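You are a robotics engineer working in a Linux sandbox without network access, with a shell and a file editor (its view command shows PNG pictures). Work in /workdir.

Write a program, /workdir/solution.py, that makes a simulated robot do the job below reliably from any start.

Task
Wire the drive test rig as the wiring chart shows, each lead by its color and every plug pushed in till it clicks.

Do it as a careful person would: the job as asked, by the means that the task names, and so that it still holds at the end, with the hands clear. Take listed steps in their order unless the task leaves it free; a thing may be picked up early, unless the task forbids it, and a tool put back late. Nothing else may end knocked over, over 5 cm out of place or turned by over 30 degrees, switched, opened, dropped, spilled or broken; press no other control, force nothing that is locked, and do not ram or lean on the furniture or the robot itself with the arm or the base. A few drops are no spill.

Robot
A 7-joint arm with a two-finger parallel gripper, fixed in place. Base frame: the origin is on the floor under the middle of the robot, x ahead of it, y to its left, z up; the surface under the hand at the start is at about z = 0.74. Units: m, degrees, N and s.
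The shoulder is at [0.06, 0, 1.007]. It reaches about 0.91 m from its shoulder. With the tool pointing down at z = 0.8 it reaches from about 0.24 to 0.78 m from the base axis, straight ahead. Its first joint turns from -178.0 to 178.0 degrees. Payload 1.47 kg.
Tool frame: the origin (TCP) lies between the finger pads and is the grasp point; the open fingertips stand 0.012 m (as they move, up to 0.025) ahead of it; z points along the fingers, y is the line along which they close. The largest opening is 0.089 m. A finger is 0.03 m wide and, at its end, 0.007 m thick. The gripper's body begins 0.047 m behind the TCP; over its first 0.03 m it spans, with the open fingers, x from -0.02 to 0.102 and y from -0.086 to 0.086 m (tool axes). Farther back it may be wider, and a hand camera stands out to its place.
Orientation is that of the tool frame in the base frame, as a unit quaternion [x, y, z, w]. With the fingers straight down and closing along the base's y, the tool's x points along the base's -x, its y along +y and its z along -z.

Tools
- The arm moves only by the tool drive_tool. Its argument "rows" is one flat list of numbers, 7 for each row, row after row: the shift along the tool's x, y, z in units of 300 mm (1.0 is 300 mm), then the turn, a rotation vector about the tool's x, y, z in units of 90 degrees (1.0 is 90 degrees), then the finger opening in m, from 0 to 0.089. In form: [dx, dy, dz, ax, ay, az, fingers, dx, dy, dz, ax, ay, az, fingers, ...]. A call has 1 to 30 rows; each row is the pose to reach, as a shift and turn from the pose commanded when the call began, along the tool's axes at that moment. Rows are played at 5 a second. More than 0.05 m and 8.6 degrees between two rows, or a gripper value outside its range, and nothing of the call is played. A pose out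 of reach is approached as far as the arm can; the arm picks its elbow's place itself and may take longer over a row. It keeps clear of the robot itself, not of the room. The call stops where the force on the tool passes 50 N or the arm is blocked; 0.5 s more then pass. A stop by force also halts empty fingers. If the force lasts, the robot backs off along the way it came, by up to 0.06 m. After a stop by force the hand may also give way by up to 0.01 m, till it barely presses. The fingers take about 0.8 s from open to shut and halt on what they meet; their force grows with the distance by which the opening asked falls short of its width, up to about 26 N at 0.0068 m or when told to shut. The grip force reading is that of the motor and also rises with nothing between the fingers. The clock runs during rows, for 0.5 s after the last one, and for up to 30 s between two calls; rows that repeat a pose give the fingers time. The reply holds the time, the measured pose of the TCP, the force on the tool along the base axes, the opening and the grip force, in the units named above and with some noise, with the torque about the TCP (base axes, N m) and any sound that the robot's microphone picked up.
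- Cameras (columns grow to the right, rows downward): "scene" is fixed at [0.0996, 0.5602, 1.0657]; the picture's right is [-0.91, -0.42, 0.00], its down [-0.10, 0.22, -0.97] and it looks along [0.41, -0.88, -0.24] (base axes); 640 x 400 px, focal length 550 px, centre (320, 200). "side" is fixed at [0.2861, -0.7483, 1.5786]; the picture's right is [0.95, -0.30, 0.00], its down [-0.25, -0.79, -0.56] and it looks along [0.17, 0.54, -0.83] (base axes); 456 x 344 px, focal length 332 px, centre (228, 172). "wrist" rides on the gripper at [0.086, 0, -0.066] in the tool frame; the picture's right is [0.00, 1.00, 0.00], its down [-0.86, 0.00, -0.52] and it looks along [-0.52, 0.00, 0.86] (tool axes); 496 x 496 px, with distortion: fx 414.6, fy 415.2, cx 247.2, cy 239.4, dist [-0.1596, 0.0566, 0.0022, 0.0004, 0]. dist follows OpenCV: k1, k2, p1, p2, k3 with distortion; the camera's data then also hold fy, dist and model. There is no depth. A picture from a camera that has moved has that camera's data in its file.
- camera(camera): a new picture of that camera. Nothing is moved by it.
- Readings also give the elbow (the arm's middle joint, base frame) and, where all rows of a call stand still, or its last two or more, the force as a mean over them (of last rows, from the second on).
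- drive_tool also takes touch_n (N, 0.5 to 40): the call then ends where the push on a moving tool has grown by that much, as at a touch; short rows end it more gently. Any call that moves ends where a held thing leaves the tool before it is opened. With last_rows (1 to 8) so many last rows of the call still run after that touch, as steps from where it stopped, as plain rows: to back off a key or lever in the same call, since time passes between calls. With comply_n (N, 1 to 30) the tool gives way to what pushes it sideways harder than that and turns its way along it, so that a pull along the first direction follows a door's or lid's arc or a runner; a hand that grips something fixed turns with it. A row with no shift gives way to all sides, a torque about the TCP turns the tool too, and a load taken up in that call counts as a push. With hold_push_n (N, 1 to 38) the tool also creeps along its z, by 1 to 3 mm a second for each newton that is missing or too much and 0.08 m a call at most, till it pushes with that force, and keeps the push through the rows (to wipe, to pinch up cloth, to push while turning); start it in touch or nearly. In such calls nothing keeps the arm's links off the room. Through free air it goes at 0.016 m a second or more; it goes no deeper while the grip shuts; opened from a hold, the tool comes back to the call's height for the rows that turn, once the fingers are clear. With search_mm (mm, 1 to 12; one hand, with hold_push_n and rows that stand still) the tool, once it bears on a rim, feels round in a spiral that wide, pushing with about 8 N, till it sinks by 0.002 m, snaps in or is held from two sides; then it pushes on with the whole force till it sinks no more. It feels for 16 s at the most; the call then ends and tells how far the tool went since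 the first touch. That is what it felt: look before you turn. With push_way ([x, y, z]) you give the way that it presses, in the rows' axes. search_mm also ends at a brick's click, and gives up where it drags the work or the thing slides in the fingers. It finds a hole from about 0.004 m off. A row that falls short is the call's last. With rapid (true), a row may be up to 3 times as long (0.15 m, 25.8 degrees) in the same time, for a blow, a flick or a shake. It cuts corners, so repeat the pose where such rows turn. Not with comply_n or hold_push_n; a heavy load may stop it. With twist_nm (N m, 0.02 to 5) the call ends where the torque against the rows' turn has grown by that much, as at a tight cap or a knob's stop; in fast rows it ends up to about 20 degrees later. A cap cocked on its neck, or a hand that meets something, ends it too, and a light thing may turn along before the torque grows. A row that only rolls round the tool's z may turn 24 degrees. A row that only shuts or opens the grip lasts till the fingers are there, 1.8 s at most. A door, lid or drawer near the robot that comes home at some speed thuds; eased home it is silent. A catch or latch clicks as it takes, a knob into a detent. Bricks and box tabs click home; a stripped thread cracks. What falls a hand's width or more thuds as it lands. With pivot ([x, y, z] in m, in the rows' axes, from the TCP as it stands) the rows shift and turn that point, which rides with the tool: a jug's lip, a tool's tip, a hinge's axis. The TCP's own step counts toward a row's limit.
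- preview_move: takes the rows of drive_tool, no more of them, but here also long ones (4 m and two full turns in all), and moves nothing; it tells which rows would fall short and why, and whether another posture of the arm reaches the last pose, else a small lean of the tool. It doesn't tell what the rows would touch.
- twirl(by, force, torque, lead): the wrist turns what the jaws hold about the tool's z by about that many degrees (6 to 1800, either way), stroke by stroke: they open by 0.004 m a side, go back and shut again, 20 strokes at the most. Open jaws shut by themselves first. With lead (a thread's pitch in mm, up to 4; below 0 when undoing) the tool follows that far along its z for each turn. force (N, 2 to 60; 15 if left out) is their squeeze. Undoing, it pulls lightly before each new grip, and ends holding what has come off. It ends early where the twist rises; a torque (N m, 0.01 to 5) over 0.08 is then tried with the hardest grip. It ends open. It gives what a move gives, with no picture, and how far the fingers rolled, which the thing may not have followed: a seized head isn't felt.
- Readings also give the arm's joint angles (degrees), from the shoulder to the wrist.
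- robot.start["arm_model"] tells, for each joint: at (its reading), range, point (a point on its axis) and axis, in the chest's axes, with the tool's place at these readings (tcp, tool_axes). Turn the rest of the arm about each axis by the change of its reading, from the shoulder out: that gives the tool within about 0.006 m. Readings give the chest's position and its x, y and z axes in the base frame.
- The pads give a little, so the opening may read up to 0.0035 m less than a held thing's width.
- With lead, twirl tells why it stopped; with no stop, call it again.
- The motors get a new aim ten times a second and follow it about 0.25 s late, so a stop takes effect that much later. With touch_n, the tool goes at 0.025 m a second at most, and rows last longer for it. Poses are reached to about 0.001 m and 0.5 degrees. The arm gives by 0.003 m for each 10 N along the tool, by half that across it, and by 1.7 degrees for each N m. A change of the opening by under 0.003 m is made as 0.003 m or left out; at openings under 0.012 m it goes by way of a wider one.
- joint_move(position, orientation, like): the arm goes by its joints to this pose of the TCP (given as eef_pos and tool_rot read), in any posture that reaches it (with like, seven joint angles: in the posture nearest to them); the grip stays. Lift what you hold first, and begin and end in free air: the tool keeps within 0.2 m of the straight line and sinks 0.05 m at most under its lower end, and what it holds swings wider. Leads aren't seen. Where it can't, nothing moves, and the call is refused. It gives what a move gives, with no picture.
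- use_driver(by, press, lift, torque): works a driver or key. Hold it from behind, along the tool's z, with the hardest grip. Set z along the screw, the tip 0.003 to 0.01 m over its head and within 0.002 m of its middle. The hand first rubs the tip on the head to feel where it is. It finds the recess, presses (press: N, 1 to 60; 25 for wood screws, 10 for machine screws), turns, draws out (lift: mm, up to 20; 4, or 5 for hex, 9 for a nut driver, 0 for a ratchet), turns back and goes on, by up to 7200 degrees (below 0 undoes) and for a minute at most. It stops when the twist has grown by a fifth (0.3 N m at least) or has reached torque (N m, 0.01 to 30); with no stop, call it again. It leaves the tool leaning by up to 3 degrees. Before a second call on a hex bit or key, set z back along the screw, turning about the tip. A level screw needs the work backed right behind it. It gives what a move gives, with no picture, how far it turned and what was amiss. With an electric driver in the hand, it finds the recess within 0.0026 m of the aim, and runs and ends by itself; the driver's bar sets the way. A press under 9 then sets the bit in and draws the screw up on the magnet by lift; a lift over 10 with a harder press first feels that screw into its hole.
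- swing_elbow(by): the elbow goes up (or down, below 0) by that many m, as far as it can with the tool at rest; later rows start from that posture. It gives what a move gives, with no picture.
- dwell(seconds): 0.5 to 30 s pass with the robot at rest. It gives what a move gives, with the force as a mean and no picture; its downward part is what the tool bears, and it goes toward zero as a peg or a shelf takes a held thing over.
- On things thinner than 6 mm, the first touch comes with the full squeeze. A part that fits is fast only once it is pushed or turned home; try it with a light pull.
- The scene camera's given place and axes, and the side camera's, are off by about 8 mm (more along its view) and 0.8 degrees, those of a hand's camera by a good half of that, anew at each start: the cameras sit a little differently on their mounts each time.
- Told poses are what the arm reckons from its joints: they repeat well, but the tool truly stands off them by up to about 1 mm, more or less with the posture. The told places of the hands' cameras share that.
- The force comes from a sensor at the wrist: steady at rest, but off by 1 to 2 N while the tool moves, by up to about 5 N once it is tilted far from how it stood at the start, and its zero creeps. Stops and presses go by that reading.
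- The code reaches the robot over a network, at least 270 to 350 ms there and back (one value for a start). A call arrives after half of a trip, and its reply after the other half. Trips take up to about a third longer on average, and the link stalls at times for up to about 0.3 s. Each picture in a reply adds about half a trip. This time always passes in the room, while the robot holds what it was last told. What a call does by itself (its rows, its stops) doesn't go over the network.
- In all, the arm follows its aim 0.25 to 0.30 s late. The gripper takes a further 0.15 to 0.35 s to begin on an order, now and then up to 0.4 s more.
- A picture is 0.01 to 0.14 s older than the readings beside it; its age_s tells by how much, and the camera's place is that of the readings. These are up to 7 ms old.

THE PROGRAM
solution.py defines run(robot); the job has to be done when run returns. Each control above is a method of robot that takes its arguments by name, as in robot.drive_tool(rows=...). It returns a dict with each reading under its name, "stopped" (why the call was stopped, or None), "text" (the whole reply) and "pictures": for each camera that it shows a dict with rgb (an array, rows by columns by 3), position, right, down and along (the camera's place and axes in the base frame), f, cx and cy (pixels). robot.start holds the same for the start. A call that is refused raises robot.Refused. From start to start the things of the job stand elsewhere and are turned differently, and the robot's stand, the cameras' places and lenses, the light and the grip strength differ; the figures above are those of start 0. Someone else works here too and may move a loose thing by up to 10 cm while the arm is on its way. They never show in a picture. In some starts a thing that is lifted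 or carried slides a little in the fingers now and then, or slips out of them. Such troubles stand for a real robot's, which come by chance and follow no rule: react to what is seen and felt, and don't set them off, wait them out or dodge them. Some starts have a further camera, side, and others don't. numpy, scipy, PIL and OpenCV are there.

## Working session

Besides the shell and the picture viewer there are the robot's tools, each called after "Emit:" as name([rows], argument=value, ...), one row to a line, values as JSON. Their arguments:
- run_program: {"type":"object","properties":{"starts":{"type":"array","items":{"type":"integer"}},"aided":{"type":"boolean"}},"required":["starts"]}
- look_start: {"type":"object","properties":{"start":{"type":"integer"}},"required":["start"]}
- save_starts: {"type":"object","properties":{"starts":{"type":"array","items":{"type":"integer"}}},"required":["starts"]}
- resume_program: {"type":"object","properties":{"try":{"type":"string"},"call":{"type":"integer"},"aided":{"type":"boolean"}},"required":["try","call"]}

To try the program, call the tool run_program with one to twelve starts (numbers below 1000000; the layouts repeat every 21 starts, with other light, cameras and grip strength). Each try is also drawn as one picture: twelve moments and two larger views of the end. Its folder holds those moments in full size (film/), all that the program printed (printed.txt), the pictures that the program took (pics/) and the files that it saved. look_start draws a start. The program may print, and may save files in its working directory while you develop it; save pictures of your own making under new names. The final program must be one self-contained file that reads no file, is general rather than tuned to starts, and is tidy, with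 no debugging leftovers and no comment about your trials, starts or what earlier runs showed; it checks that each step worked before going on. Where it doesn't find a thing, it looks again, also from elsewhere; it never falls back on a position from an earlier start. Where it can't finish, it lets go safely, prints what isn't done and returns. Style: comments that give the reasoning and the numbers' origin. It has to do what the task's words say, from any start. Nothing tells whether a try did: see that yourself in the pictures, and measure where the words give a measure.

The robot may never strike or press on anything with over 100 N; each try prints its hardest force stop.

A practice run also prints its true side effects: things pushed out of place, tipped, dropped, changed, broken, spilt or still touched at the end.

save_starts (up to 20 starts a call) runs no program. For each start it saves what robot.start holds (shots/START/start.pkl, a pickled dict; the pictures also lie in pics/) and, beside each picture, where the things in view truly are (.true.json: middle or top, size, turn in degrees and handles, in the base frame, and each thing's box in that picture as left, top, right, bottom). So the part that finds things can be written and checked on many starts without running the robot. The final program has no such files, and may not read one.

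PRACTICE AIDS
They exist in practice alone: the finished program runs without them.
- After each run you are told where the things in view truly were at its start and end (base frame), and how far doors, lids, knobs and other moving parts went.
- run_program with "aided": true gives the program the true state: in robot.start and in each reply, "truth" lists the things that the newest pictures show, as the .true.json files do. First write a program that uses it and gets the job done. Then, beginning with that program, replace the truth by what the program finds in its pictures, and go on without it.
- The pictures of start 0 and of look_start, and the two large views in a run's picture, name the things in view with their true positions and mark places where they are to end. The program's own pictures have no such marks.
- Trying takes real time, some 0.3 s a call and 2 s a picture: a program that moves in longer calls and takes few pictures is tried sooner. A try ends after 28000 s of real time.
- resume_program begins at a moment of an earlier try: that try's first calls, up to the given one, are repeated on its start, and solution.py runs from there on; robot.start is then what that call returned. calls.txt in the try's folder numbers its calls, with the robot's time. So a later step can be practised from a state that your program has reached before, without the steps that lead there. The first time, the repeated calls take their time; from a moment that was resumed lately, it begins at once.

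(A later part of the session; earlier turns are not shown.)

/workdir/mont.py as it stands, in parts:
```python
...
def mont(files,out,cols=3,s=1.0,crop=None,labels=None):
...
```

View /workdir/v/a.png

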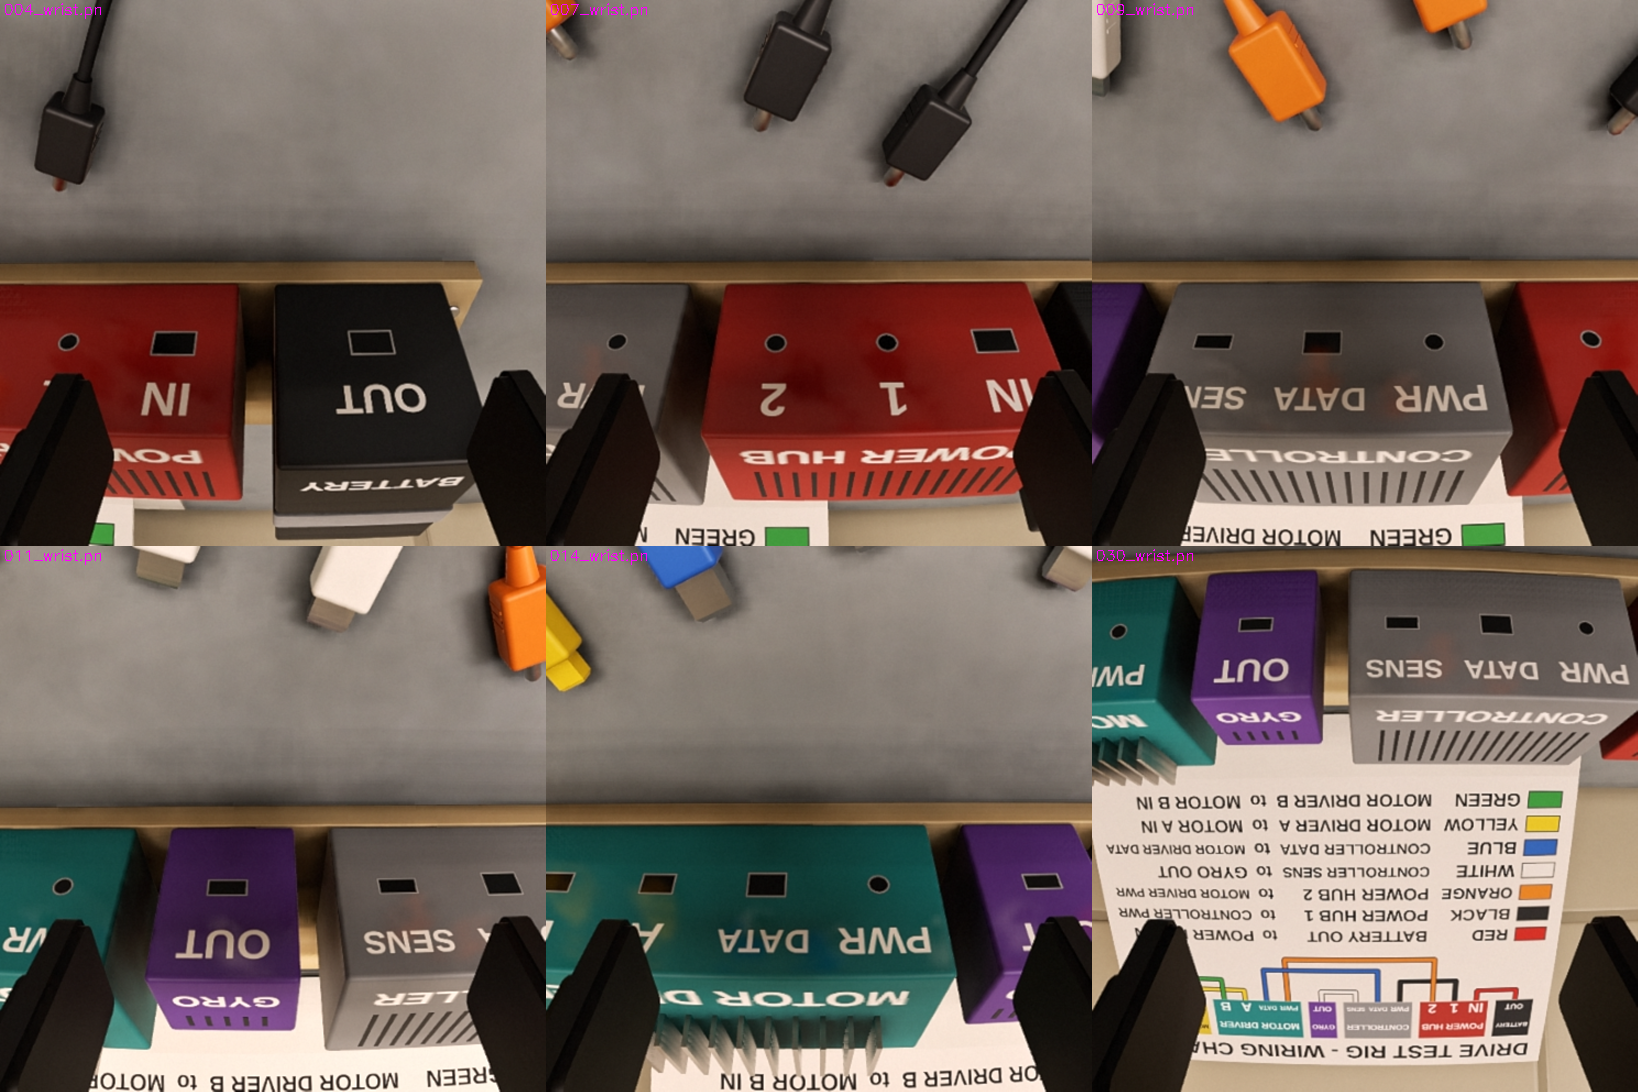

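View /workdir/v/b.png

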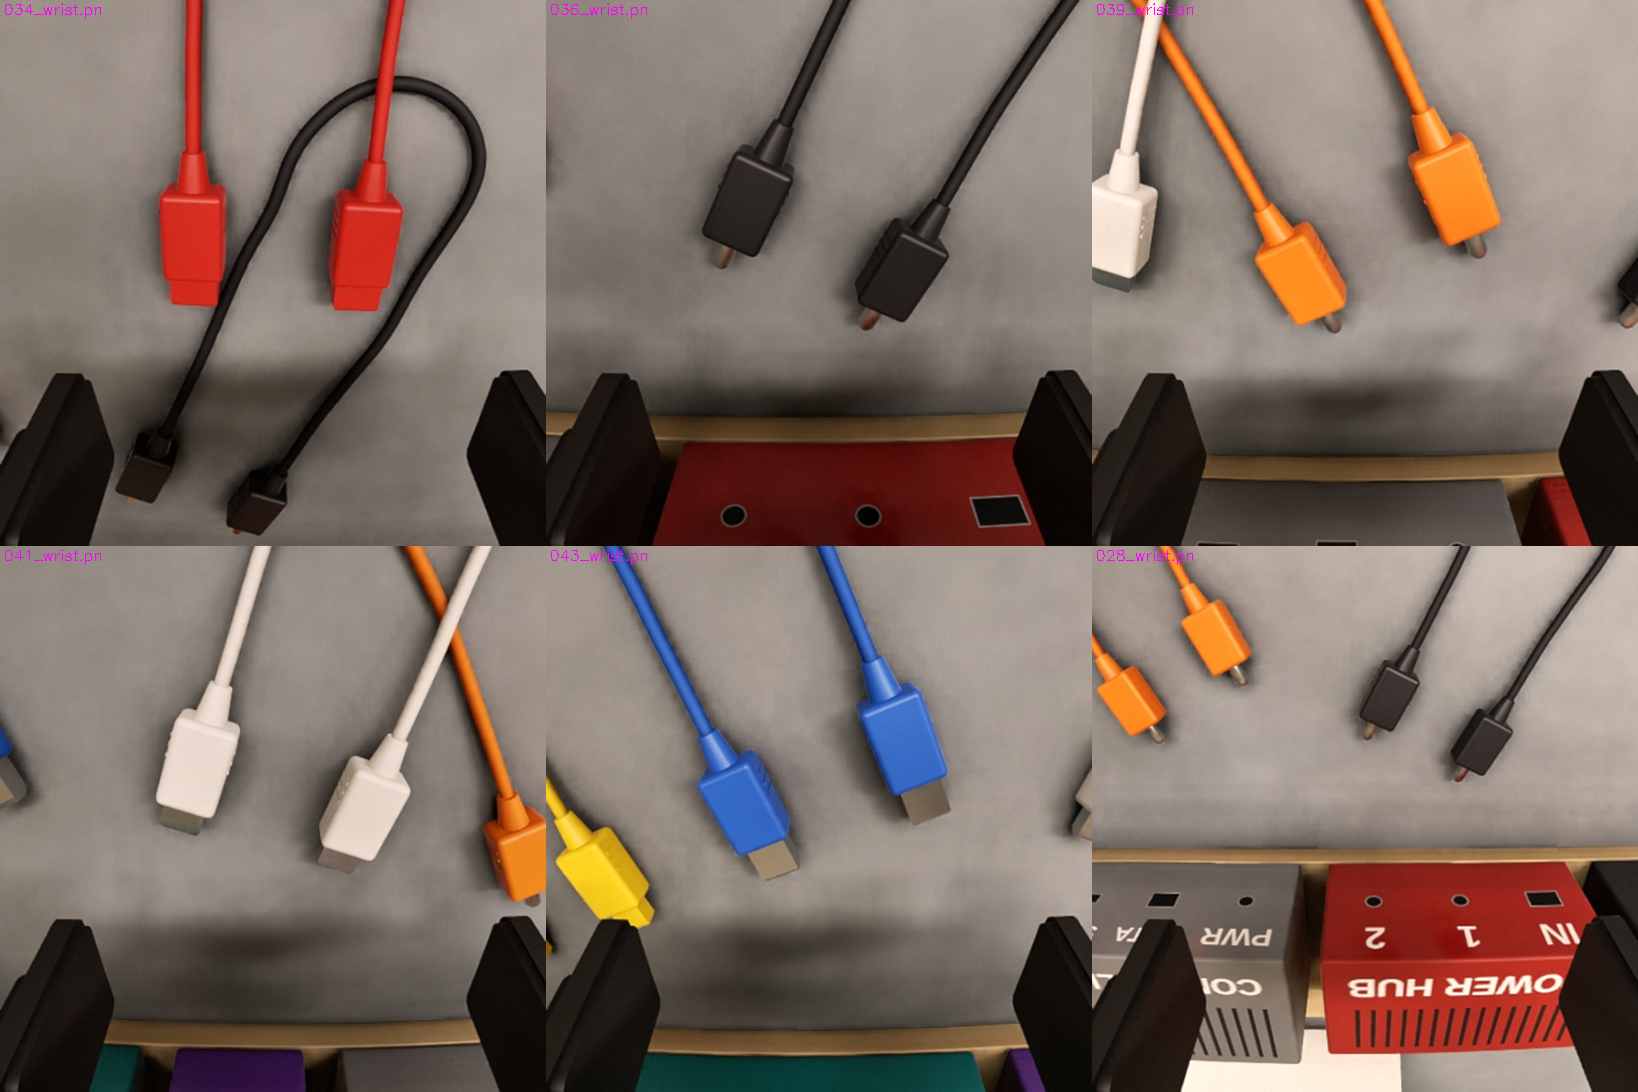

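```bash
cd /workdir; python3 -c "
import json,pickle,numpy as np
for i in [0,21,42,1,22,43,2,23,20]:
    t=json.load(open(f'shots/{i}/pics/000_scene.true.json'))['things']
    d=pickle.load(open(f'shots/{i}/start.pkl','rb'))
    print(i,d['eef_pos'],list(d['pictures']),d['pictures']['wrist']['f'],d['pictures']['wrist']['cx'],d['pictures']['wrist']['dist'],' | '.join(f\"{x['name'][:3]} {x['centre'][0]:.3f},{x['centre'][1]:.3f} y{x['yaw']:.0f}\" for x in t[:9] if 'plug' in x['name']))
d=pickle.load(open('runs/003_start0/shots.pkl','rb'))
print(d[0]['taken'], d[0]['truth'][:3], len(d[0]['truth']))
print([ (x['name'],x['size']) for s in d for x in s['truth'] if 'size' in x and ('yel' in x['name'] or 'gre' in x['name'])][:3])
print(set(x['name'] for s in d for x in s['truth']))
print({k:v for k,v in d[0]['pictures']['wrist'].items() if k!='rgb'})
"; cat runs/003_start0/pics/004_wrist.json
```

```text
0 [0.4419, 0.1384, 1.043] ['scene', 'wrist', 'side'] 414.6 247.2 [-0.1596  0.0566  0.0022  0.0004  0.    ] red 0.377,0.033 y-93 | red 0.375,-0.015 y-93 | bla 0.496,0.001 y-117 | bla 0.475,-0.042 y-117 | ora 0.449,-0.114 y-65 | ora 0.475,-0.157 y-64
21 [0.3439, -0.3305, 1.0634] ['scene', 'wrist', 'side'] 414.6 247.2 [-0.1596  0.0566  0.0022  0.0004  0.    ] red 0.377,0.033 y-93 | red 0.375,-0.015 y-93 | bla 0.496,0.001 y-117 | bla 0.475,-0.042 y-117 | ora 0.449,-0.114 y-65 | ora 0.475,-0.157 y-64
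42 [0.2074, -0.4682, 1.0168] ['scene', 'wrist', 'side'] 414.6 247.2 [-0.1596  0.0566  0.0022  0.0004  0.    ] red 0.377,0.033 y-93 | red 0.375,-0.015 y-93 | bla 0.496,0.001 y-117 | bla 0.475,-0.042 y-117 | ora 0.449,-0.114 y-65 | ora 0.475,-0.157 y-64
1 [0.3305, 0.3792, 1.0319] ['scene', 'wrist', 'side'] 414.6 247.2 [-0.1596  0.0566  0.0022  0.0004  0.    ] red 0.610,0.421 y-110 | red 0.594,0.376 y-110 | bla 0.571,0.326 y-112 | bla 0.553,0.282 y-112 | ora 0.543,0.216 y-81 | ora 0.550,0.168 y-81
22 [0.4645, 0.2629, 1.0172] ['scene', 'wrist', 'side'] 414.6 247.2 [-0.1596  0.0566  0.0022  0.0004  0.    ] red 0.610,0.421 y-110 | red 0.594,0.376 y-110 | bla 0.571,0.326 y-112 | bla 0.553,0.282 y-112 | ora 0.543,0.216 y-81 | ora 0.550,0.168 y-81
43 [0.3584, -0.2815, 0.9775] ['scene', 'wrist', 'side'] 414.6 247.2 [-0.1596  0.0566  0.0022  0.0004  0.    ] red 0.611,0.420 y-110 | red 0.594,0.375 y-110 | bla 0.571,0.326 y-112 | bla 0.553,0.282 y-112 | ora 0.543,0.216 y-81 | ora 0.550,0.168 y-81
2 [0.4136, -0.1817, 1.0623] ['scene', 'wrist', 'side'] 414.6 247.2 [-0.1596  0.0566  0.0022  0.0004  0.    ] red 0.483,0.486 y-65 | red 0.503,0.442 y-65 | bla 0.466,0.356 y-83 | bla 0.471,0.309 y-83 | ora 0.550,0.262 y-96 | ora 0.544,0.214 y-96
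23 [0.4128, -0.1847, 1.057] ['scene', 'wrist', 'side'] 414.6 247.2 [-0.1596  0.0566  0.0022  0.0004  0.    ] red 0.483,0.486 y-65 | red 0.503,0.442 y-65 | bla 0.466,0.356 y-83 | bla 0.471,0.309 y-83 | ora 0.550,0.262 y-96 | ora 0.544,0.214 y-96
20 [0.4626, -0.0216, 1.0293] ['scene', 'wrist', 'side'] 414.6 247.2 [-0.1596  0.0566  0.0022  0.0004  0.    ] red 0.771,-0.078 y-158 | red 0.726,-0.096 y-158 | bla 0.673,-0.129 y-131 | bla 0.641,-0.166 y-131 | ora 0.637,-0.229 y-129 | ora 0.606,-0.267 y-129
 [{'name': 'red lead', 'centre': [0.282, 0.014, 0.743], 'corners': [[0.222, 0.001, 0.742], [0.354, -0.013, 0.746], [0.356, 0.034, 0.747], [0.227, 0.032, 0.742]], 'top_z': 0.747}, {'name': 'red plug', 'centre': [0.377, 0.033, 0.747], 'size': [0.017, 0.013, 0.045], 'yaw': -93.0, 'tilt': 88, 'foot_top_z': [0.74, 0.754]}, {'name': 'red plug', 'centre': [0.375, -0.015, 0.746], 'size': [0.017, 0.013, 0.045], 'yaw': -93.0, 'tilt': 90, 'foot_top_z': [0.74, 0.753]}] 16
[]
{'orange plug', 'black lead', 'red plug', 'white plug', 'blue plug', 'yellow lead', 'orange lead', 'blue lead', 'red lead', 'black plug', 'white lead'}
{'position': array([0.3533, 0.0013, 1.0165]), 'right': array([ 0.0011,  1.    , -0.0012]), 'down': array([ 8.548e-01, -2.000e-04,  5.191e-01]), 'along': array([ 0.5191, -0.0016, -0.8548]), 'f': 414.6, 'cx': 247.2, 'cy': 239.4, 'fy': 415.2, 'dist': array([-0.1596,  0.0566,  0.0022,  0.0004,  0.    ]), 'model': 'radial', 'age_s': 0.035}
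{"position": [0.4189, 0.0705, 0.8828], "right": [-0.0029, 1.0, 0.0018], "down": [0.6939, 0.0006, 0.72], "along": [0.72, 0.0034, -0.6939], "f": 414.6, "cx": 247.2, "cy": 239.4, "fy": 415.2, "dist": [-0.1596, 0.0566, 0.0022, 0.0004, 0], "model": "radial", "age_s": 0.025}
```

```bash
cd /workdir; cat > kin.py <<'EOF'
import numpy as np, pickle
from scipy.spatial.transform import Rotation as Rot
d=pickle.load(open('shots/0/start.pkl','rb')); m=d['arm_model']
at=np.array(m['at']); P=np.array(m['point'])+d['chest position']; A=np.array(m['axis']); A/=np.linalg.norm(A,axis=1)[:,None]
tcp=np.array(m['tcp'])+d['chest position']; R0=np.array(m['tool_axes']).T
def fk(q):
    R=np.eye(3); t=np.zeros(3); pts=[];axs=[]
    for i in range(7):
        p=R@P[i]+t; a=R@A[i]; pts.append(p); axs.append(a)
        Q=Rot.from_rotvec(a*np.radians(q[i]-at[i])).as_matrix()
        R=Q@R; t=Q@(t-p)+p
    return R@tcp+t, R@R0, np.array(pts), np.array(axs)
if __name__=='__main__':
    np.set_printoptions(precision=4,suppress=True)
    print(*fk(np.zeros(7)),sep='\n')
    for i in range(21):
        e=pickle.load(open(f'shots/{i}/start.pkl','rb'))
        p,R,_,_=fk(e['joint angles']); print(i,p-e['eef_pos'],e['arm_model']['range'][0],e['arm_model']['range'][6])
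EOF
python3 kin.py | head -32
```

```text
[-0.041  -0.0001  1.8892]
[[-1.     -0.      0.0001]
 [ 0.     -1.     -0.0001]
 [ 0.0001 -0.0001  1.    ]]
[[ 0.0601  0.      1.007 ]
 [ 0.0601  0.      1.007 ]
 [ 0.0601 -0.      1.3   ]
 [ 0.1125 -0.      1.3   ]
 [ 0.0351 -0.      1.6425]
 [ 0.0351 -0.      1.6425]
 [-0.041  -0.0001  1.7394]]
[[ 0.      0.      1.    ]
 [ 0.      1.      0.    ]
 [-0.     -0.      1.    ]
 [ 0.      1.      0.    ]
 [-0.     -0.0001  1.    ]
 [ 0.0001  1.      0.    ]
 [ 0.0001 -0.0001  1.    ]]
0 [ 0.     -0.0004  0.0001] [-175.0, 175.0] [-175.0, 175.0]
1 [ 0.0002  0.0001 -0.0002] [-175.0, 175.0] [-175.0, 175.0]
2 [ 0.0002 -0.0003  0.0002] [-175.0, 175.0] [-175.0, 175.0]
3 [ 0.0002 -0.0003  0.0007] [-175.0, 175.0] [-175.0, 175.0]
4 [0.0002 0.0002 0.0004] [-175.0, 175.0] [-175.0, 175.0]
5 [-0.0003 -0.0004 -0.0003] [-175.0, 175.0] [-175.0, 175.0]
6 [-0.0001  0.0001 -0.0005] [-175.0, 175.0] [-175.0, 175.0]
7 [ 0.     -0.0004  0.    ] [-175.0, 175.0] [-175.0, 175.0]
8 [-0.0001 -0.0007  0.0002] [-175.0, 175.0] [-175.0, 175.0]
9 [ 0.0002 -0.0003  0.0003] [-175.0, 175.0] [-175.0, 175.0]
10 [ 0.0003 -0.0003 -0.0002] [-175.0, 175.0] [-175.0, 175.0]
11 [-0.0003 -0.0001 -0.0002] [-175.0, 175.0] [-175.0, 175.0]
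12 [ 0.0001 -0.      0.0001] [-175.0, 175.0] [-175.0, 175.0]
13 [0.     0.     0.0007] [-175.0, 175.0] [-175.0, 175.0]
```

```bash
cd /workdir; cat > base.py <<'EOF'
import numpy as np, pickle, time, cv2
from scipy.spatial.transform import Rotation as Rot
DOWN = Rot.from_quat([0,1,0,0])
def orient(yaw, pitch=0):
    return Rot.from_euler('z', yaw, degrees=True)*Rot.from_euler('y', -pitch, degrees=True)*DOWN
class A:
    def __init__(s,robot):
        s.robot=robot; s.r=robot.start; s.shots=[]; s.g=0.089
    def pose(s): return np.array(s.r['eef_pos']),Rot.from_quat(s.r['tool_rot'])
    def log(s,tag):
        r=s.r; print(tag,'t',r['time_s'],r['eef_pos'],r['tool_rot'],'F',r['ft_force'],'T',r['ft_torque'],'gap',r['finger_gap'],r['grasp_force'],'q',r['joint angles'],r['stopped'],{k:v for k,v in r.items() if k not in ('stopped','text','time_s','eef_pos','tool_rot','ft_force','ft_torque','finger_gap','grasp_force','joint angles','elbow',"joints allow a turn about the tool's z of",'chest position','chest axes','truth','pictures')})
    def go(s,p,R,g=None,step=0.04,hold=1,**kw):
        if g is not None: s.g=g
        p0,R0=s.pose()
        d=R0.inv().apply(np.array(p)-p0); w=(R0.inv()*R).as_rotvec(degrees=True)
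        n=int(max(1,np.ceil(np.linalg.norm(d)/step),np.ceil(np.linalg.norm(w)/7)))
        rows=[]
        for i in list(range(1,n+1))+[n]*hold:
            rows+=list(d*i/n/0.3)+list(w*i/n/90)+[s.g]
        s.r=s.robot.drive_tool(rows=[float(x) for x in rows],**kw); s.log('go %s'%np.round(p,4))
        return s.r
    def jm(s,p,R,like):
        s.r=s.robot.joint_move(position=[float(x) for x in p],orientation=[float(x) for x in R.as_quat()],like=[float(x) for x in like]); s.log('jm'); print(s.r['text'])
    def pic(s,cam='wrist'):
        r=s.robot.camera(camera=cam); p=r['pictures'][cam]; p['state']={k:v for k,v in s.r.items() if k not in('pictures','text')}; s.shots.append(p); return p
    def save(s): pickle.dump(s.shots,open('shots.pkl','wb'))
EOF
cat base.py > solution.py; cat >> solution.py <<'EOF'
def run(robot):
    a=A(robot)
    a.go([0.44,0.0,0.95],orient(0))
    def views(y):
        a.go([0.53,y,0.85],orient(0,20)); a.pic()
    views(0.07); views(0.0)
    a.go([0.53,0.03,0.85],orient(25,20)); a.pic()
    a.go([0.53,-0.03,0.85],orient(-25,20)); a.pic()
    a.go([0.50,0.0,0.85],orient(0,45)); a.pic()
    a.go([0.54,0.0,0.84],orient(0,0)); a.pic()
    a.go([0.54,0.0,0.95],orient(0,0)); a.pic()
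    views(-0.08); views(-0.16); views(-0.24); views(-0.32); views(-0.38)
    a.go([0.44,-0.3,0.98],orient(0))
    a.jm([0.44,-0.3,0.98],orient(0),[-38,0,0,110,0,70,142])
    views(-0.24); views(-0.32); views(-0.40); views(-0.48); views(-0.54)
    a.go([0.53,-0.5,0.85],orient(-25,20)); a.pic()
    a.go([0.50,-0.48,0.85],orient(0,45)); a.pic()
    a.go([0.50,-0.48,0.81],orient(0,0)); a.pic()
    a.go([0.45,-0.52,0.81],orient(0,0)); a.pic()
    for y in (-0.4,-0.2,-0.1,0,0.1,0.2,0.3):
        a.go([0.45,y,0.90],orient(0,0))
    a.save()
EOF
```

```text
(no output)
```

Emit:
run_program(starts=[0])

```text
start 0: the program ran to its end; ended at 74 s after 52 calls; force stops 0; side effects: none; picture: runs/004_start0/film.png
truly, at the start (base frame, m): red lead middle [0.282, 0.014, 0.743]; red plug middle [0.377, 0.033, 0.747], turned -93.0 degrees; red plug middle [0.375, -0.015, 0.746], turned -93.0 degrees; black lead middle [0.397, 0.023, 0.743]; black plug middle [0.496, 0.001, 0.746], turned -117.0 degrees; black plug middle [0.475, -0.042, 0.746], turned -117.0 degrees; orange lead middle [0.349, -0.193, 0.743]; orange plug middle [0.449, -0.114, 0.746], turned -65.0 degrees; orange plug middle [0.475, -0.157, 0.746], turned -64.0 degrees; white lead middle [0.363, -0.204, 0.745]; white plug middle [0.458, -0.21, 0.747], turned -110.0 degrees; white plug middle [0.444, -0.257, 0.746], turned -109.0 degrees; blue lead middle [0.338, -0.394, 0.743]; blue plug middle [0.435, -0.326, 0.746], turned -67.0 degrees; blue plug middle [0.454, -0.37, 0.746], turned -67.0 degrees; yellow lead middle [0.399, -0.478, 0.743]
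truly, at the end (base frame, m): red lead middle [0.282, 0.014, 0.743]; red plug middle [0.377, 0.033, 0.747], turned -93.0 degrees; red plug middle [0.375, -0.015, 0.746], turned -93.0 degrees; black lead middle [0.397, 0.023, 0.743]; black plug middle [0.496, 0.001, 0.746], turned -117.0 degrees; black plug middle [0.475, -0.042, 0.746], turned -117.0 degrees; orange lead middle [0.349, -0.193, 0.743]; orange plug middle [0.449, -0.114, 0.746], turned -65.0 degrees; orange plug middle [0.475, -0.157, 0.746], turned -64.0 degrees; white lead middle [0.363, -0.204, 0.745]; white plug middle [0.458, -0.21, 0.747], turned -110.0 degrees; white plug middle [0.444, -0.257, 0.746], turned -109.0 degrees; blue lead middle [0.338, -0.394, 0.743]; blue plug middle [0.435, -0.326, 0.746], turned -67.0 degrees; blue plug middle [0.454, -0.37, 0.746], turned -67.0 degrees; yellow lead middle [0.399, -0.478, 0.743]
-0.48  0.85] t 48.2 [0.5298, -0.479, 0.8502] [-0.001, 0.985, 0.001, 0.172] F [0.1, -0.2, -1.0] T [0.02, -0.02, 0.01] gap 0.0888 0.0 q [-42.5, 37.8, -8.7, 87.8, 29.1, 45.0, 112.1] None {}
go [ 0.53 -0.54  0.85] t 50.3 [0.5299, -0.5398, 0.85] [0.002, 0.984, -0.002, 0.177] F [0.0, -0.6, -0.9] T [0.07, -0.05, 0.02] gap 0.0888 0.1 q [-47.2, 47.7, -9.1, 71.0, 29.2, 52.1, 111.3] None {}
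go [ 0.53 -0.5   0.85] t 52.7 [0.5301, -0.5, 0.8507] [0.213, 0.962, -0.036, 0.168] F [0.0, -0.2, -1.0] T [0.01, -0.03, 0.01] gap 0.0888 0.1 q [-34.5, 38.8, -17.4, 89.3, 30.0, 38.1, 137.1] None {}
go [ 0.5  -0.48  0.85] t 55.7 [0.4996, -0.48, 0.8497] [-0.002, 0.924, -0.001, 0.383] F [-0.1, -1.6, -2.2] T [0.16, -0.23, 0.16] gap 0.0888 0.0 q [-62.7, 32.1, 9.0, 103.3, 64.6, 35.0, 71.7] None {}
go [ 0.5  -0.48  0.81] t 58.8 [0.4998, -0.4802, 0.81] [0.001, 1.0, -0.001, -0.001] F [0.2, 0.0, -0.3] T [0.0, 0.01, 0.0] gap 0.0888 0.1 q [-35.0, 46.7, -18.0, 77.1, 15.1, 58.6, 124.5] None {}
go [ 0.45 -0.52  0.81] t 60.8 [0.4506, -0.5197, 0.8096] [0.001, 1.0, -0.001, 0.0] F [0.0, 0.4, -0.1] T [-0.06, -0.02, 0.0] gap 0.0888 0.0 q [-41.4, 46.3, -16.7, 77.6, 14.1, 58.1, 119.4] None {}
go [ 0.45 -0.4   0.9 ] t 63.3 [0.4493, -0.4007, 0.9009] [0.0, 1.0, 0.001, 0.002] F [0.0, 0.4, -0.2] T [-0.05, 0.0, -0.01] gap 0.0888 0.1 q [-28.5, 21.4, -19.9, 101.5, 8.6, 58.5, 128.4] None {}
go [ 0.45 -0.2   0.9 ] t 65.6 [0.4497, -0.2002, 0.9007] [0.0, 1.0, 0.001, 0.001] F [0.2, 0.3, -0.4] T [-0.04, 0.02, 0.0] gap 0.0888 0.0 q [-13.1, -1.3, -14.1, 130.0, -0.2, 51.2, 152.9] None {}
go [ 0.45 -0.1   0.9 ] t 67.3 [0.4493, -0.1001, 0.8991] [0.0, 1.0, -0.001, -0.002] F [0.1, 0.0, 0.0] T [0.01, 0.0, 0.0] gap 0.0888 0.0 q [-7.5, -7.6, -6.8, 137.1, -1.3, 50.7, 166.7] None {}
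go [0.45 0.   0.9 ] t 69.0 [0.4504, 0.0003, 0.9002] [0.0, 1.0, 0.0, -0.002] F [-0.2, -0.1, -0.2] T [0.01, -0.04, -0.01] gap 0.0888 0.0 q [-23.1, -10.7, 22.7, 139.2, 5.3, 51.0, 175.9] None {}
go [0.45 0.1  0.9 ] t 70.7 [0.4495, 0.0997, 0.9008] [0.0, 1.0, 0.002, 0.003] F [0.0, -0.2, 0.0] T [0.02, -0.02, 0.0] gap 0.0888 0.1 q [-55.4, -21.2, 66.8, 136.5, 24.3, 54.4, 175.3] None {}
go [0.45 0.2  0.9 ] t 72.3 [0.4501, 0.2005, 0.8998] [-0.001, 1.0, 0.0, -0.002] F [0.7, -0.2, -0.3] T [0.02, 0.1, 0.0] gap 0.0888 0.0 q [-66.5, -37.6, 84.6, 126.9, 42.3, 64.8, 175.3] None {}
go [0.45 0.3  0.9 ] t 74.2 [0.4498, 0.3002, 0.8994] [-0.001, 1.0, -0.001, 0.0] F [-0.1, 0.2, 0.0] T [-0.05, -0.03, 0.0] gap 0.0888 0.0 q [-71.3, -64.5, 83.7, 112.8, 63.9, 85.7, 175.3] None {}
```

```bash
cd /workdir; D=$(ls -d runs/* | tail -1); cut -c1-260 $D/printed.txt | sed -e 's/F \[.*gap//' 
```

```text
go [0.44 0.   0.95] t 1.9 [0.4399, 0.0002, 0.9496] [0.001, 1.0, 0.0, 0.001]  0.0888 0.0 q [78.0, -46.4, -64.4, 133.4, -42.4, 75.7, -144.4] None {}
go [0.53 0.07 0.85] t 3.8 [0.5295, 0.0699, 0.8507] [-0.001, 0.985, -0.001, 0.171]  0.0888 0.1 q [103.3, -33.2, -94.7, 137.5, -67.6, 36.7, -122.6] None {}
go [0.53 0.   0.85] t 5.8 [0.5302, -0.0003, 0.8496] [0.0, 0.984, 0.001, 0.176]  0.0888 0.1 q [91.9, -36.2, -93.7, 138.9, -69.0, 35.2, -131.7] None {}
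go [0.53 0.03 0.85] t 8.2 [0.53, 0.0303, 0.8496] [-0.213, 0.961, 0.037, 0.171]  0.0888 0.0 q [93.6, -46.2, -93.2, 137.6, -67.5, 38.3, -158.5] None {}
go [ 0.53 -0.03  0.85] t 11.3 [0.53, -0.0302, 0.8503] [0.213, 0.962, -0.038, 0.168]  0.0888 0.0 q [93.5, -27.4, -95.3, 137.6, -65.2, 37.1, -108.9] None {}
go [0.5  0.   0.85] t 14.1 [0.5, 0.0009, 0.8504] [0.0, 0.925, -0.001, 0.38]  0.0888 0.0 q [77.8, -32.3, -88.5, 150.3, -133.1, 22.0, -75.1] None {}
go [0.54 0.   0.84] t 17.3 [0.5401, -0.0008, 0.8394] [-0.001, 1.0, 0.004, 0.003]  0.0888 0.0 q [111.3, -37.3, -105.5, 122.1, -44.6, 55.4, -149.1] None {}
go [0.54 0.   0.95] t 19.5 [0.5399, 0.0006, 0.9503] [-0.001, 1.0, -0.001, 0.0]  0.0888 0.1 q [101.6, -31.2, -89.8, 114.5, -33.8, 69.4, -154.9] None {}
go [ 0.53 -0.08  0.85] t 21.9 [0.53, -0.0803, 0.8503] [0.002, 0.985, -0.003, 0.171]  0.0888 0.0 q [83.9, -31.9, -97.1, 138.1, -59.5, 29.8, -148.6] None {}
go [ 0.53 -0.16  0.85] t 23.8 [0.53, -0.1599, 0.8497] [0.0, 0.985, 0.003, 0.173]  0.0888 0.0 q [78.5, -38.8, -100.0, 133.4, -59.3, 32.8, -160.6] None {}
go [ 0.53 -0.24  0.85] t 26.0 [0.5297, -0.2404, 0.8499] [-0.001, 0.984, -0.001, 0.175]  0.0888 0.2 q [76.5, -43.9, -103.7, 126.2, -57.8, 36.0, -172.1] None {}
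go [ 0.53 -0.32  0.85] t 27.9 [0.5303, -0.3197, 0.8505] [0.0, 0.984, -0.002, 0.175]  0.0888 0.0 q [73.3, -67.0, -96.0, 114.3, -72.7, 55.5, -175.5] None {}
go [ 0.53 -0.38  0.85] t 29.8 [0.5298, -0.3487, 0.8506] [0.007, 0.985, -0.003, 0.175]  0.0888 0.0 q [74.8, -94.7, -79.9, 109.4, -92.9, 81.1, -175.5] None {'out of reach, approached as far as the arm can': 'row 2 (row
go [ 0.44 -0.3   0.98] t 32.4 [0.4405, -0.2992, 0.9805] [0.0, 1.0, 0.001, 0.0]  0.0888 0.1 q [76.4, -76.6, -66.5, 105.7, -69.7, 108.1, -171.8] None {}
jm t 39.6 [0.44, -0.2996, 0.9801] [-0.001, 1.0, 0.0, 0.0]  0.0888 0.0 q [-24.9, 2.3, -13.5, 112.1, 0.6, 65.6, 141.2] None {}
time_s: 39.6
eef_pos: [0.44, -0.2996, 0.9801]
tool_rot: [-0.001, 1.0, 0.0, 0.0]
ft_force: [0.0, 0.1, 0.2]
ft_torque: [-0.02, -0.01, 0.0]
finger_gap: 0.0888
grasp_force: 0.0
joint angles: [-24.9, 2.3, -13.5, 112.1, 0.6, 65.6, 141.2]
elbow: [0.1121, -0.0379, 1.2978]
chest position: [0.0001, 0.0, 1.007]
chest axes: [[1.0, 0.0, 0.0], [0.0, 1.0, 0.0], [0.0, 0.0, 1.0]]
go [ 0.53 -0.24  0.85] t 41.7 [0.5304, -0.2406, 0.8504] [0.003, 0.985, 0.001, 0.173]  0.0888 0.1 q [-22.3, 11.7, -6.0, 129.3, 27.0, 23.6, 129.0] None {}
go [ 0.53 -0.32  0.85] t 43.8 [0.5296, -0.321, 0.8497] [-0.001, 0.984, -0.002, 0.175]  0.0888 0.0 q [-28.9, 18.7, -7.9, 118.8, 29.8, 29.2, 119.3] None {}
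go [ 0.53 -0.4   0.85] t 45.8 [0.5304, -0.3999, 0.8499] [-0.001, 0.985, 0.001, 0.172]  0.0888 0.0 q [-34.9, 27.5, -9.6, 104.8, 30.5, 37.1, 114.2] None {}
go [ 0.53 -0.48  0.85] t 48.2 [0.5298, -0.479, 0.8502] [-0.001, 0.985, 0.001, 0.172]  0.0888 0.0 q [-42.5, 37.8, -8.7, 87.8, 29.1, 45.0, 112.1] None {}
go [ 0.53 -0.54  0.85] t 50.3 [0.5299, -0.5398, 0.85] [0.002, 0.984, -0.002, 0.177]  0.0888 0.1 q [-47.2, 47.7, -9.1, 71.0, 29.2, 52.1, 111.3] None {}
go [ 0.53 -0.5   0.85] t 52.7 [0.5301, -0.5, 0.8507] [0.213, 0.962, -0.036, 0.168]  0.0888 0.1 q [-34.5, 38.8, -17.4, 89.3, 30.0, 38.1, 137.1] None {}
go [ 0.5  -0.48  0.85] t 55.7 [0.4996, -0.48, 0.8497] [-0.002, 0.924, -0.001, 0.383]  0.0888 0.0 q [-62.7, 32.1, 9.0, 103.3, 64.6, 35.0, 71.7] None {}
go [ 0.5  -0.48  0.81] t 58.8 [0.4998, -0.4802, 0.81] [0.001, 1.0, -0.001, -0.001]  0.0888 0.1 q [-35.0, 46.7, -18.0, 77.1, 15.1, 58.6, 124.5] None {}
go [ 0.45 -0.52  0.81] t 60.8 [0.4506, -0.5197, 0.8096] [0.001, 1.0, -0.001, 0.0]  0.0888 0.0 q [-41.4, 46.3, -16.7, 77.6, 14.1, 58.1, 119.4] None {}
go [ 0.45 -0.4   0.9 ] t 63.3 [0.4493, -0.4007, 0.9009] [0.0, 1.0, 0.001, 0.002]  0.0888 0.1 q [-28.5, 21.4, -19.9, 101.5, 8.6, 58.5, 128.4] None {}
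go [ 0.45 -0.2   0.9 ] t 65.6 [0.4497, -0.2002, 0.9007] [0.0, 1.0, 0.001, 0.001]  0.0888 0.0 q [-13.1, -1.3, -14.1, 130.0, -0.2, 51.2, 152.9] None {}
go [ 0.45 -0.1   0.9 ] t 67.3 [0.4493, -0.1001, 0.8991] [0.0, 1.0, -0.001, -0.002]  0.0888 0.0 q [-7.5, -7.6, -6.8, 137.1, -1.3, 50.7, 166.7] None {}
go [0.45 0.   0.9 ] t 69.0 [0.4504, 0.0003, 0.9002] [0.0, 1.0, 0.0, -0.002]  0.0888 0.0 q [-23.1, -10.7, 22.7, 139.2, 5.3, 51.0, 175.9] None {}
go [0.45 0.1  0.9 ] t 70.7 [0.4495, 0.0997, 0.9008] [0.0, 1.0, 0.002, 0.003]  0.0888 0.1 q [-55.4, -21.2, 66.8, 136.5, 24.3, 54.4, 175.3] None {}
go [0.45 0.2  0.9 ] t 72.3 [0.4501, 0.2005, 0.8998] [-0.001, 1.0, 0.0, -0.002]  0.0888 0.0 q [-66.5, -37.6, 84.6, 126.9, 42.3, 64.8, 175.3] None {}
go [0.45 0.3  0.9 ] t 74.2 [0.4498, 0.3002, 0.8994] [-0.001, 1.0, -0.001, 0.0]  0.0888 0.0 q [-71.3, -64.5, 83.7, 112.8, 63.9, 85.7, 175.3] None {}
```

```bash
cd /workdir; python3 -c "
import pickle; from mont import mont
s=pickle.load(open('runs/004_start0/shots.pkl','rb')); print(len(s))
mont([p['rgb'] for p in s[12:21]],'v/a.png',3,1.0,labels=list(range(12,21)))"
cat > cam.py <<'EOF'
import numpy as np, cv2
from scipy.spatial.transform import Rotation as Rot
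class Cam:
    def __init__(s,p,corr=np.zeros(6)):
        R=np.array([p['right'],p['down'],p['along']],float).T
        s.R=R@Rot.from_rotvec(corr[3:]).as_matrix(); s.c=np.array(p['position'])+R@corr[:3]
        s.K=np.array([[p['f'],0,p['cx']],[0,p.get('fy',p['f']),p['cy']],[0,0,1.]]); s.D=np.array(p.get('dist',np.zeros(5)),float); s.rgb=p['rgb']
    def proj(s,X):
        q=(np.asarray(X,float)-s.c)@s.R; x=q[...,0]/q[...,2]; y=q[...,1]/q[...,2]; r2=x*x+y*y; k1,k2,p1,p2,k3=s.D
        g=1+k1*r2+k2*r2*r2+k3*r2**3
        return np.stack([s.K[0,0]*(x*g+2*p1*x*y+p2*(r2+2*x*x))+s.K[0,2], s.K[1,1]*(y*g+p1*(r2+2*y*y)+2*p2*x*y)+s.K[1,2]],-1)
    def ray(s,uv):
        n=cv2.undistortPointsIter(np.array(uv,float).reshape(-1,1,2),s.K,s.D,None,None,(3,30,1e-9)).reshape(-1,2)
        return (np.c_[n,np.ones(len(n))]@s.R.T).reshape(np.shape(uv)[:-1]+(3,))
    def warp(s,X):
        uv=s.proj(X).astype(np.float32); return cv2.remap(s.rgb,uv[...,0],uv[...,1],cv2.INTER_CUBIC)
def tri(cs,uvs):
    A=np.zeros((3,3)); b=np.zeros(3)
    for c,uv in zip(cs,uvs):
        d=c.ray(np.array(uv,float)); d/=np.linalg.norm(d); M=np.eye(3)-np.outer(d,d); A+=M; b+=M@c.c
    return np.linalg.solve(A,b)
EOF
python3 -c "
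import pickle; from cam import *
s=[x['pictures']['wrist'] for x in pickle.load(open('runs/003_start0/shots.pkl','rb'))]
c=[Cam(p) for p in s]
print(tri([c[1],c[2]],[np.array([173,343])/1.1,np.array([994-546,341])/1.1]))
print(tri([c[1],c[2]],[np.array([68,342])/1.1,np.array([887-546,342])/1.1]))
print(tri([c[2],c[3]],[np.array([617-546,342])/1.1,np.array([1434-1092,342])/1.1]))
"
```

```text
21
[0.55602757 0.03533784 0.79029253]
[ 0.55613951 -0.00437627  0.79029559]
[ 0.55628033 -0.10333117  0.79011648]
```

View /workdir/v/a.png

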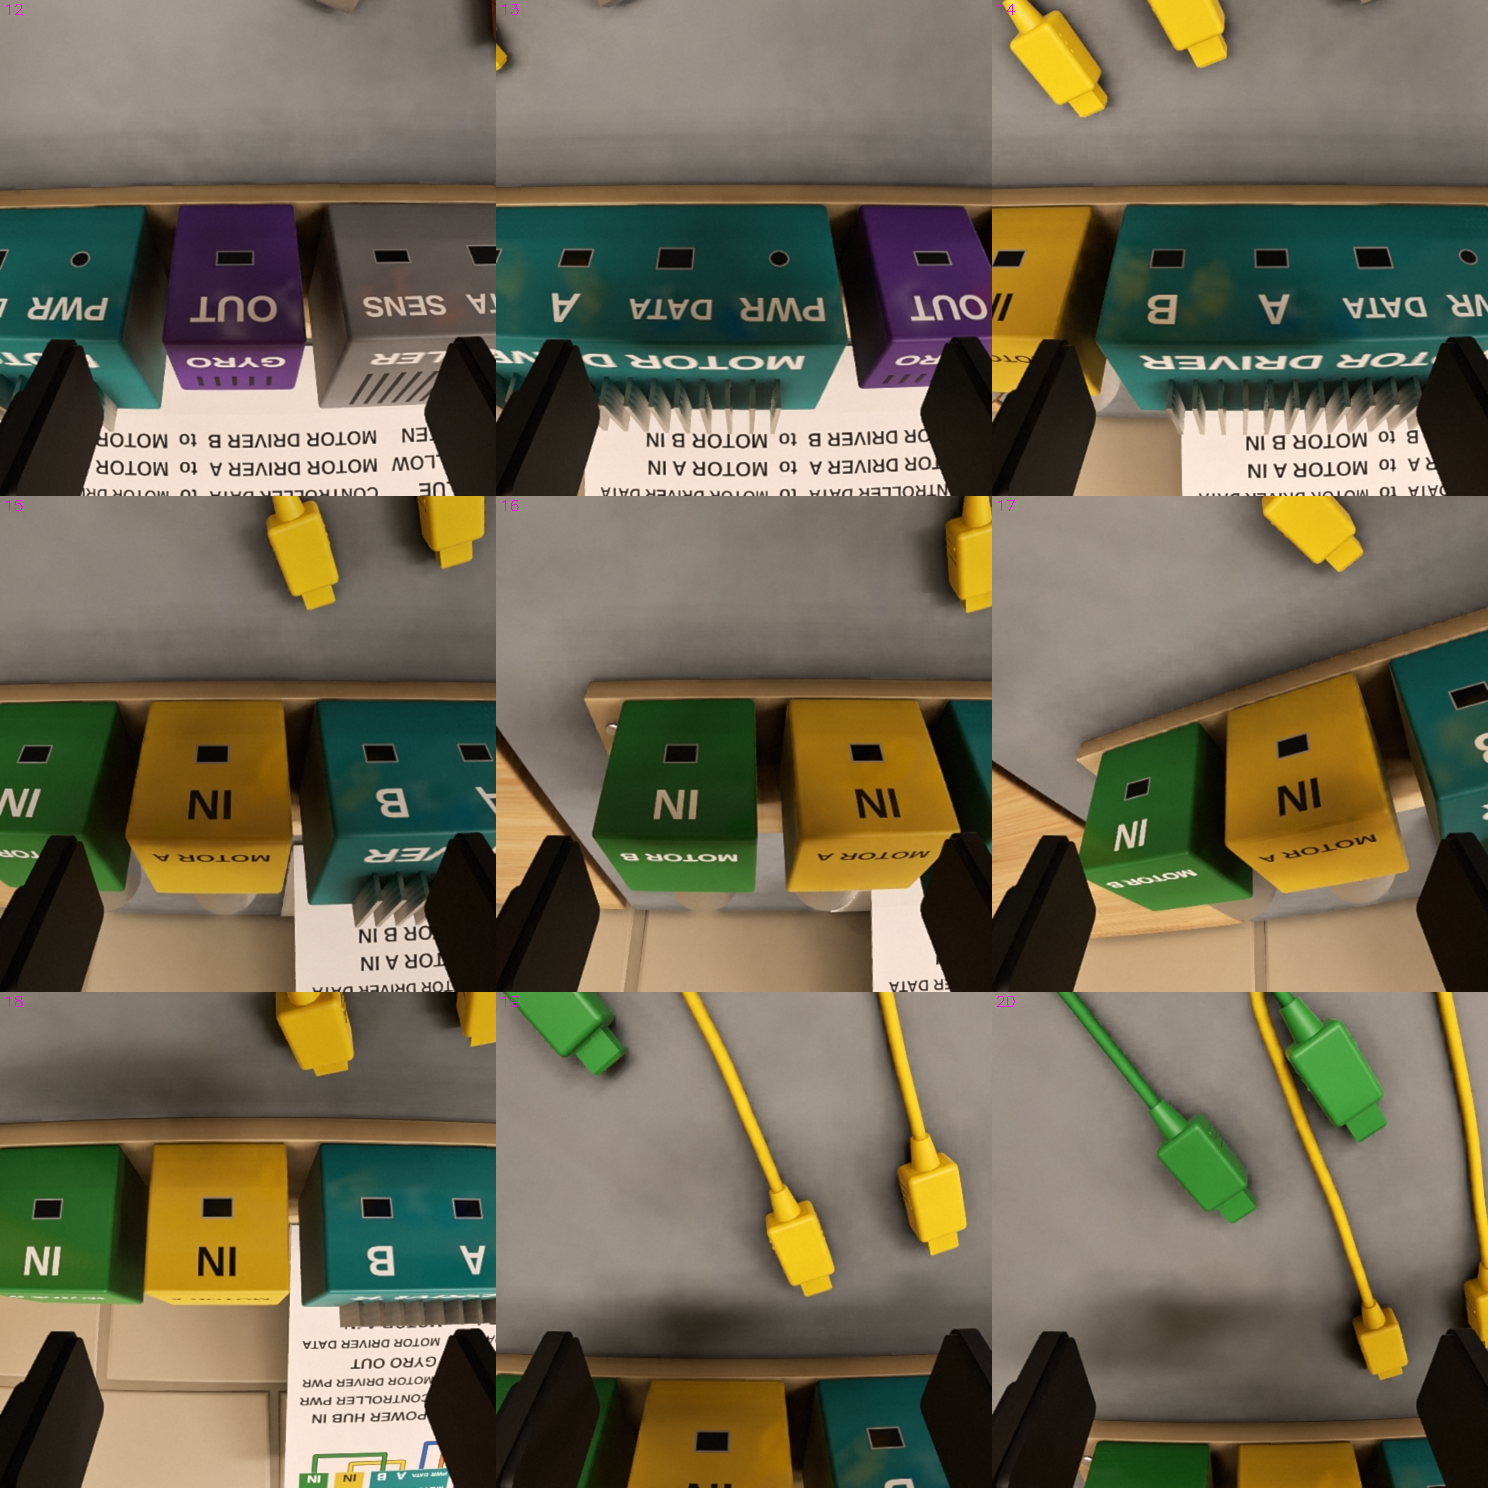

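```bash
cd /workdir; cat > cal1.py <<'EOF'
import pickle; from cam import *
from PIL import Image
s=pickle.load(open('runs/004_start0/shots.pkl','rb'))
ys=np.arange(0.16,-0.60,-0.0005); zs=np.arange(0.83,0.735,-0.0005)
Y,Z=np.meshgrid(ys,zs); X=np.stack([Y*0+0.556,Y,Z],-1)
out=np.zeros(X.shape,np.uint8); best=np.full(Y.shape,9.)
for i in [0,1,7,8,9,10,12,13,14,15,16]:
    c=Cam(s[i]); w=c.warp(X); d=abs(Y-c.c[1]); m=d<best; out[m]=w[m]; best[m]=d[m]
for y in np.arange(0.15,-0.6,-0.05):
    u=int((0.16-y)/0.0005); cv2.line(out,(u,175),(u,190),(255,0,255)); cv2.putText(out,'%.2f'%y,(u+2,188),0,0.4,(255,0,255))
Image.fromarray(out).save('v/a.png')
EOF
python3 cal1.py
```

```text
(no output)
```

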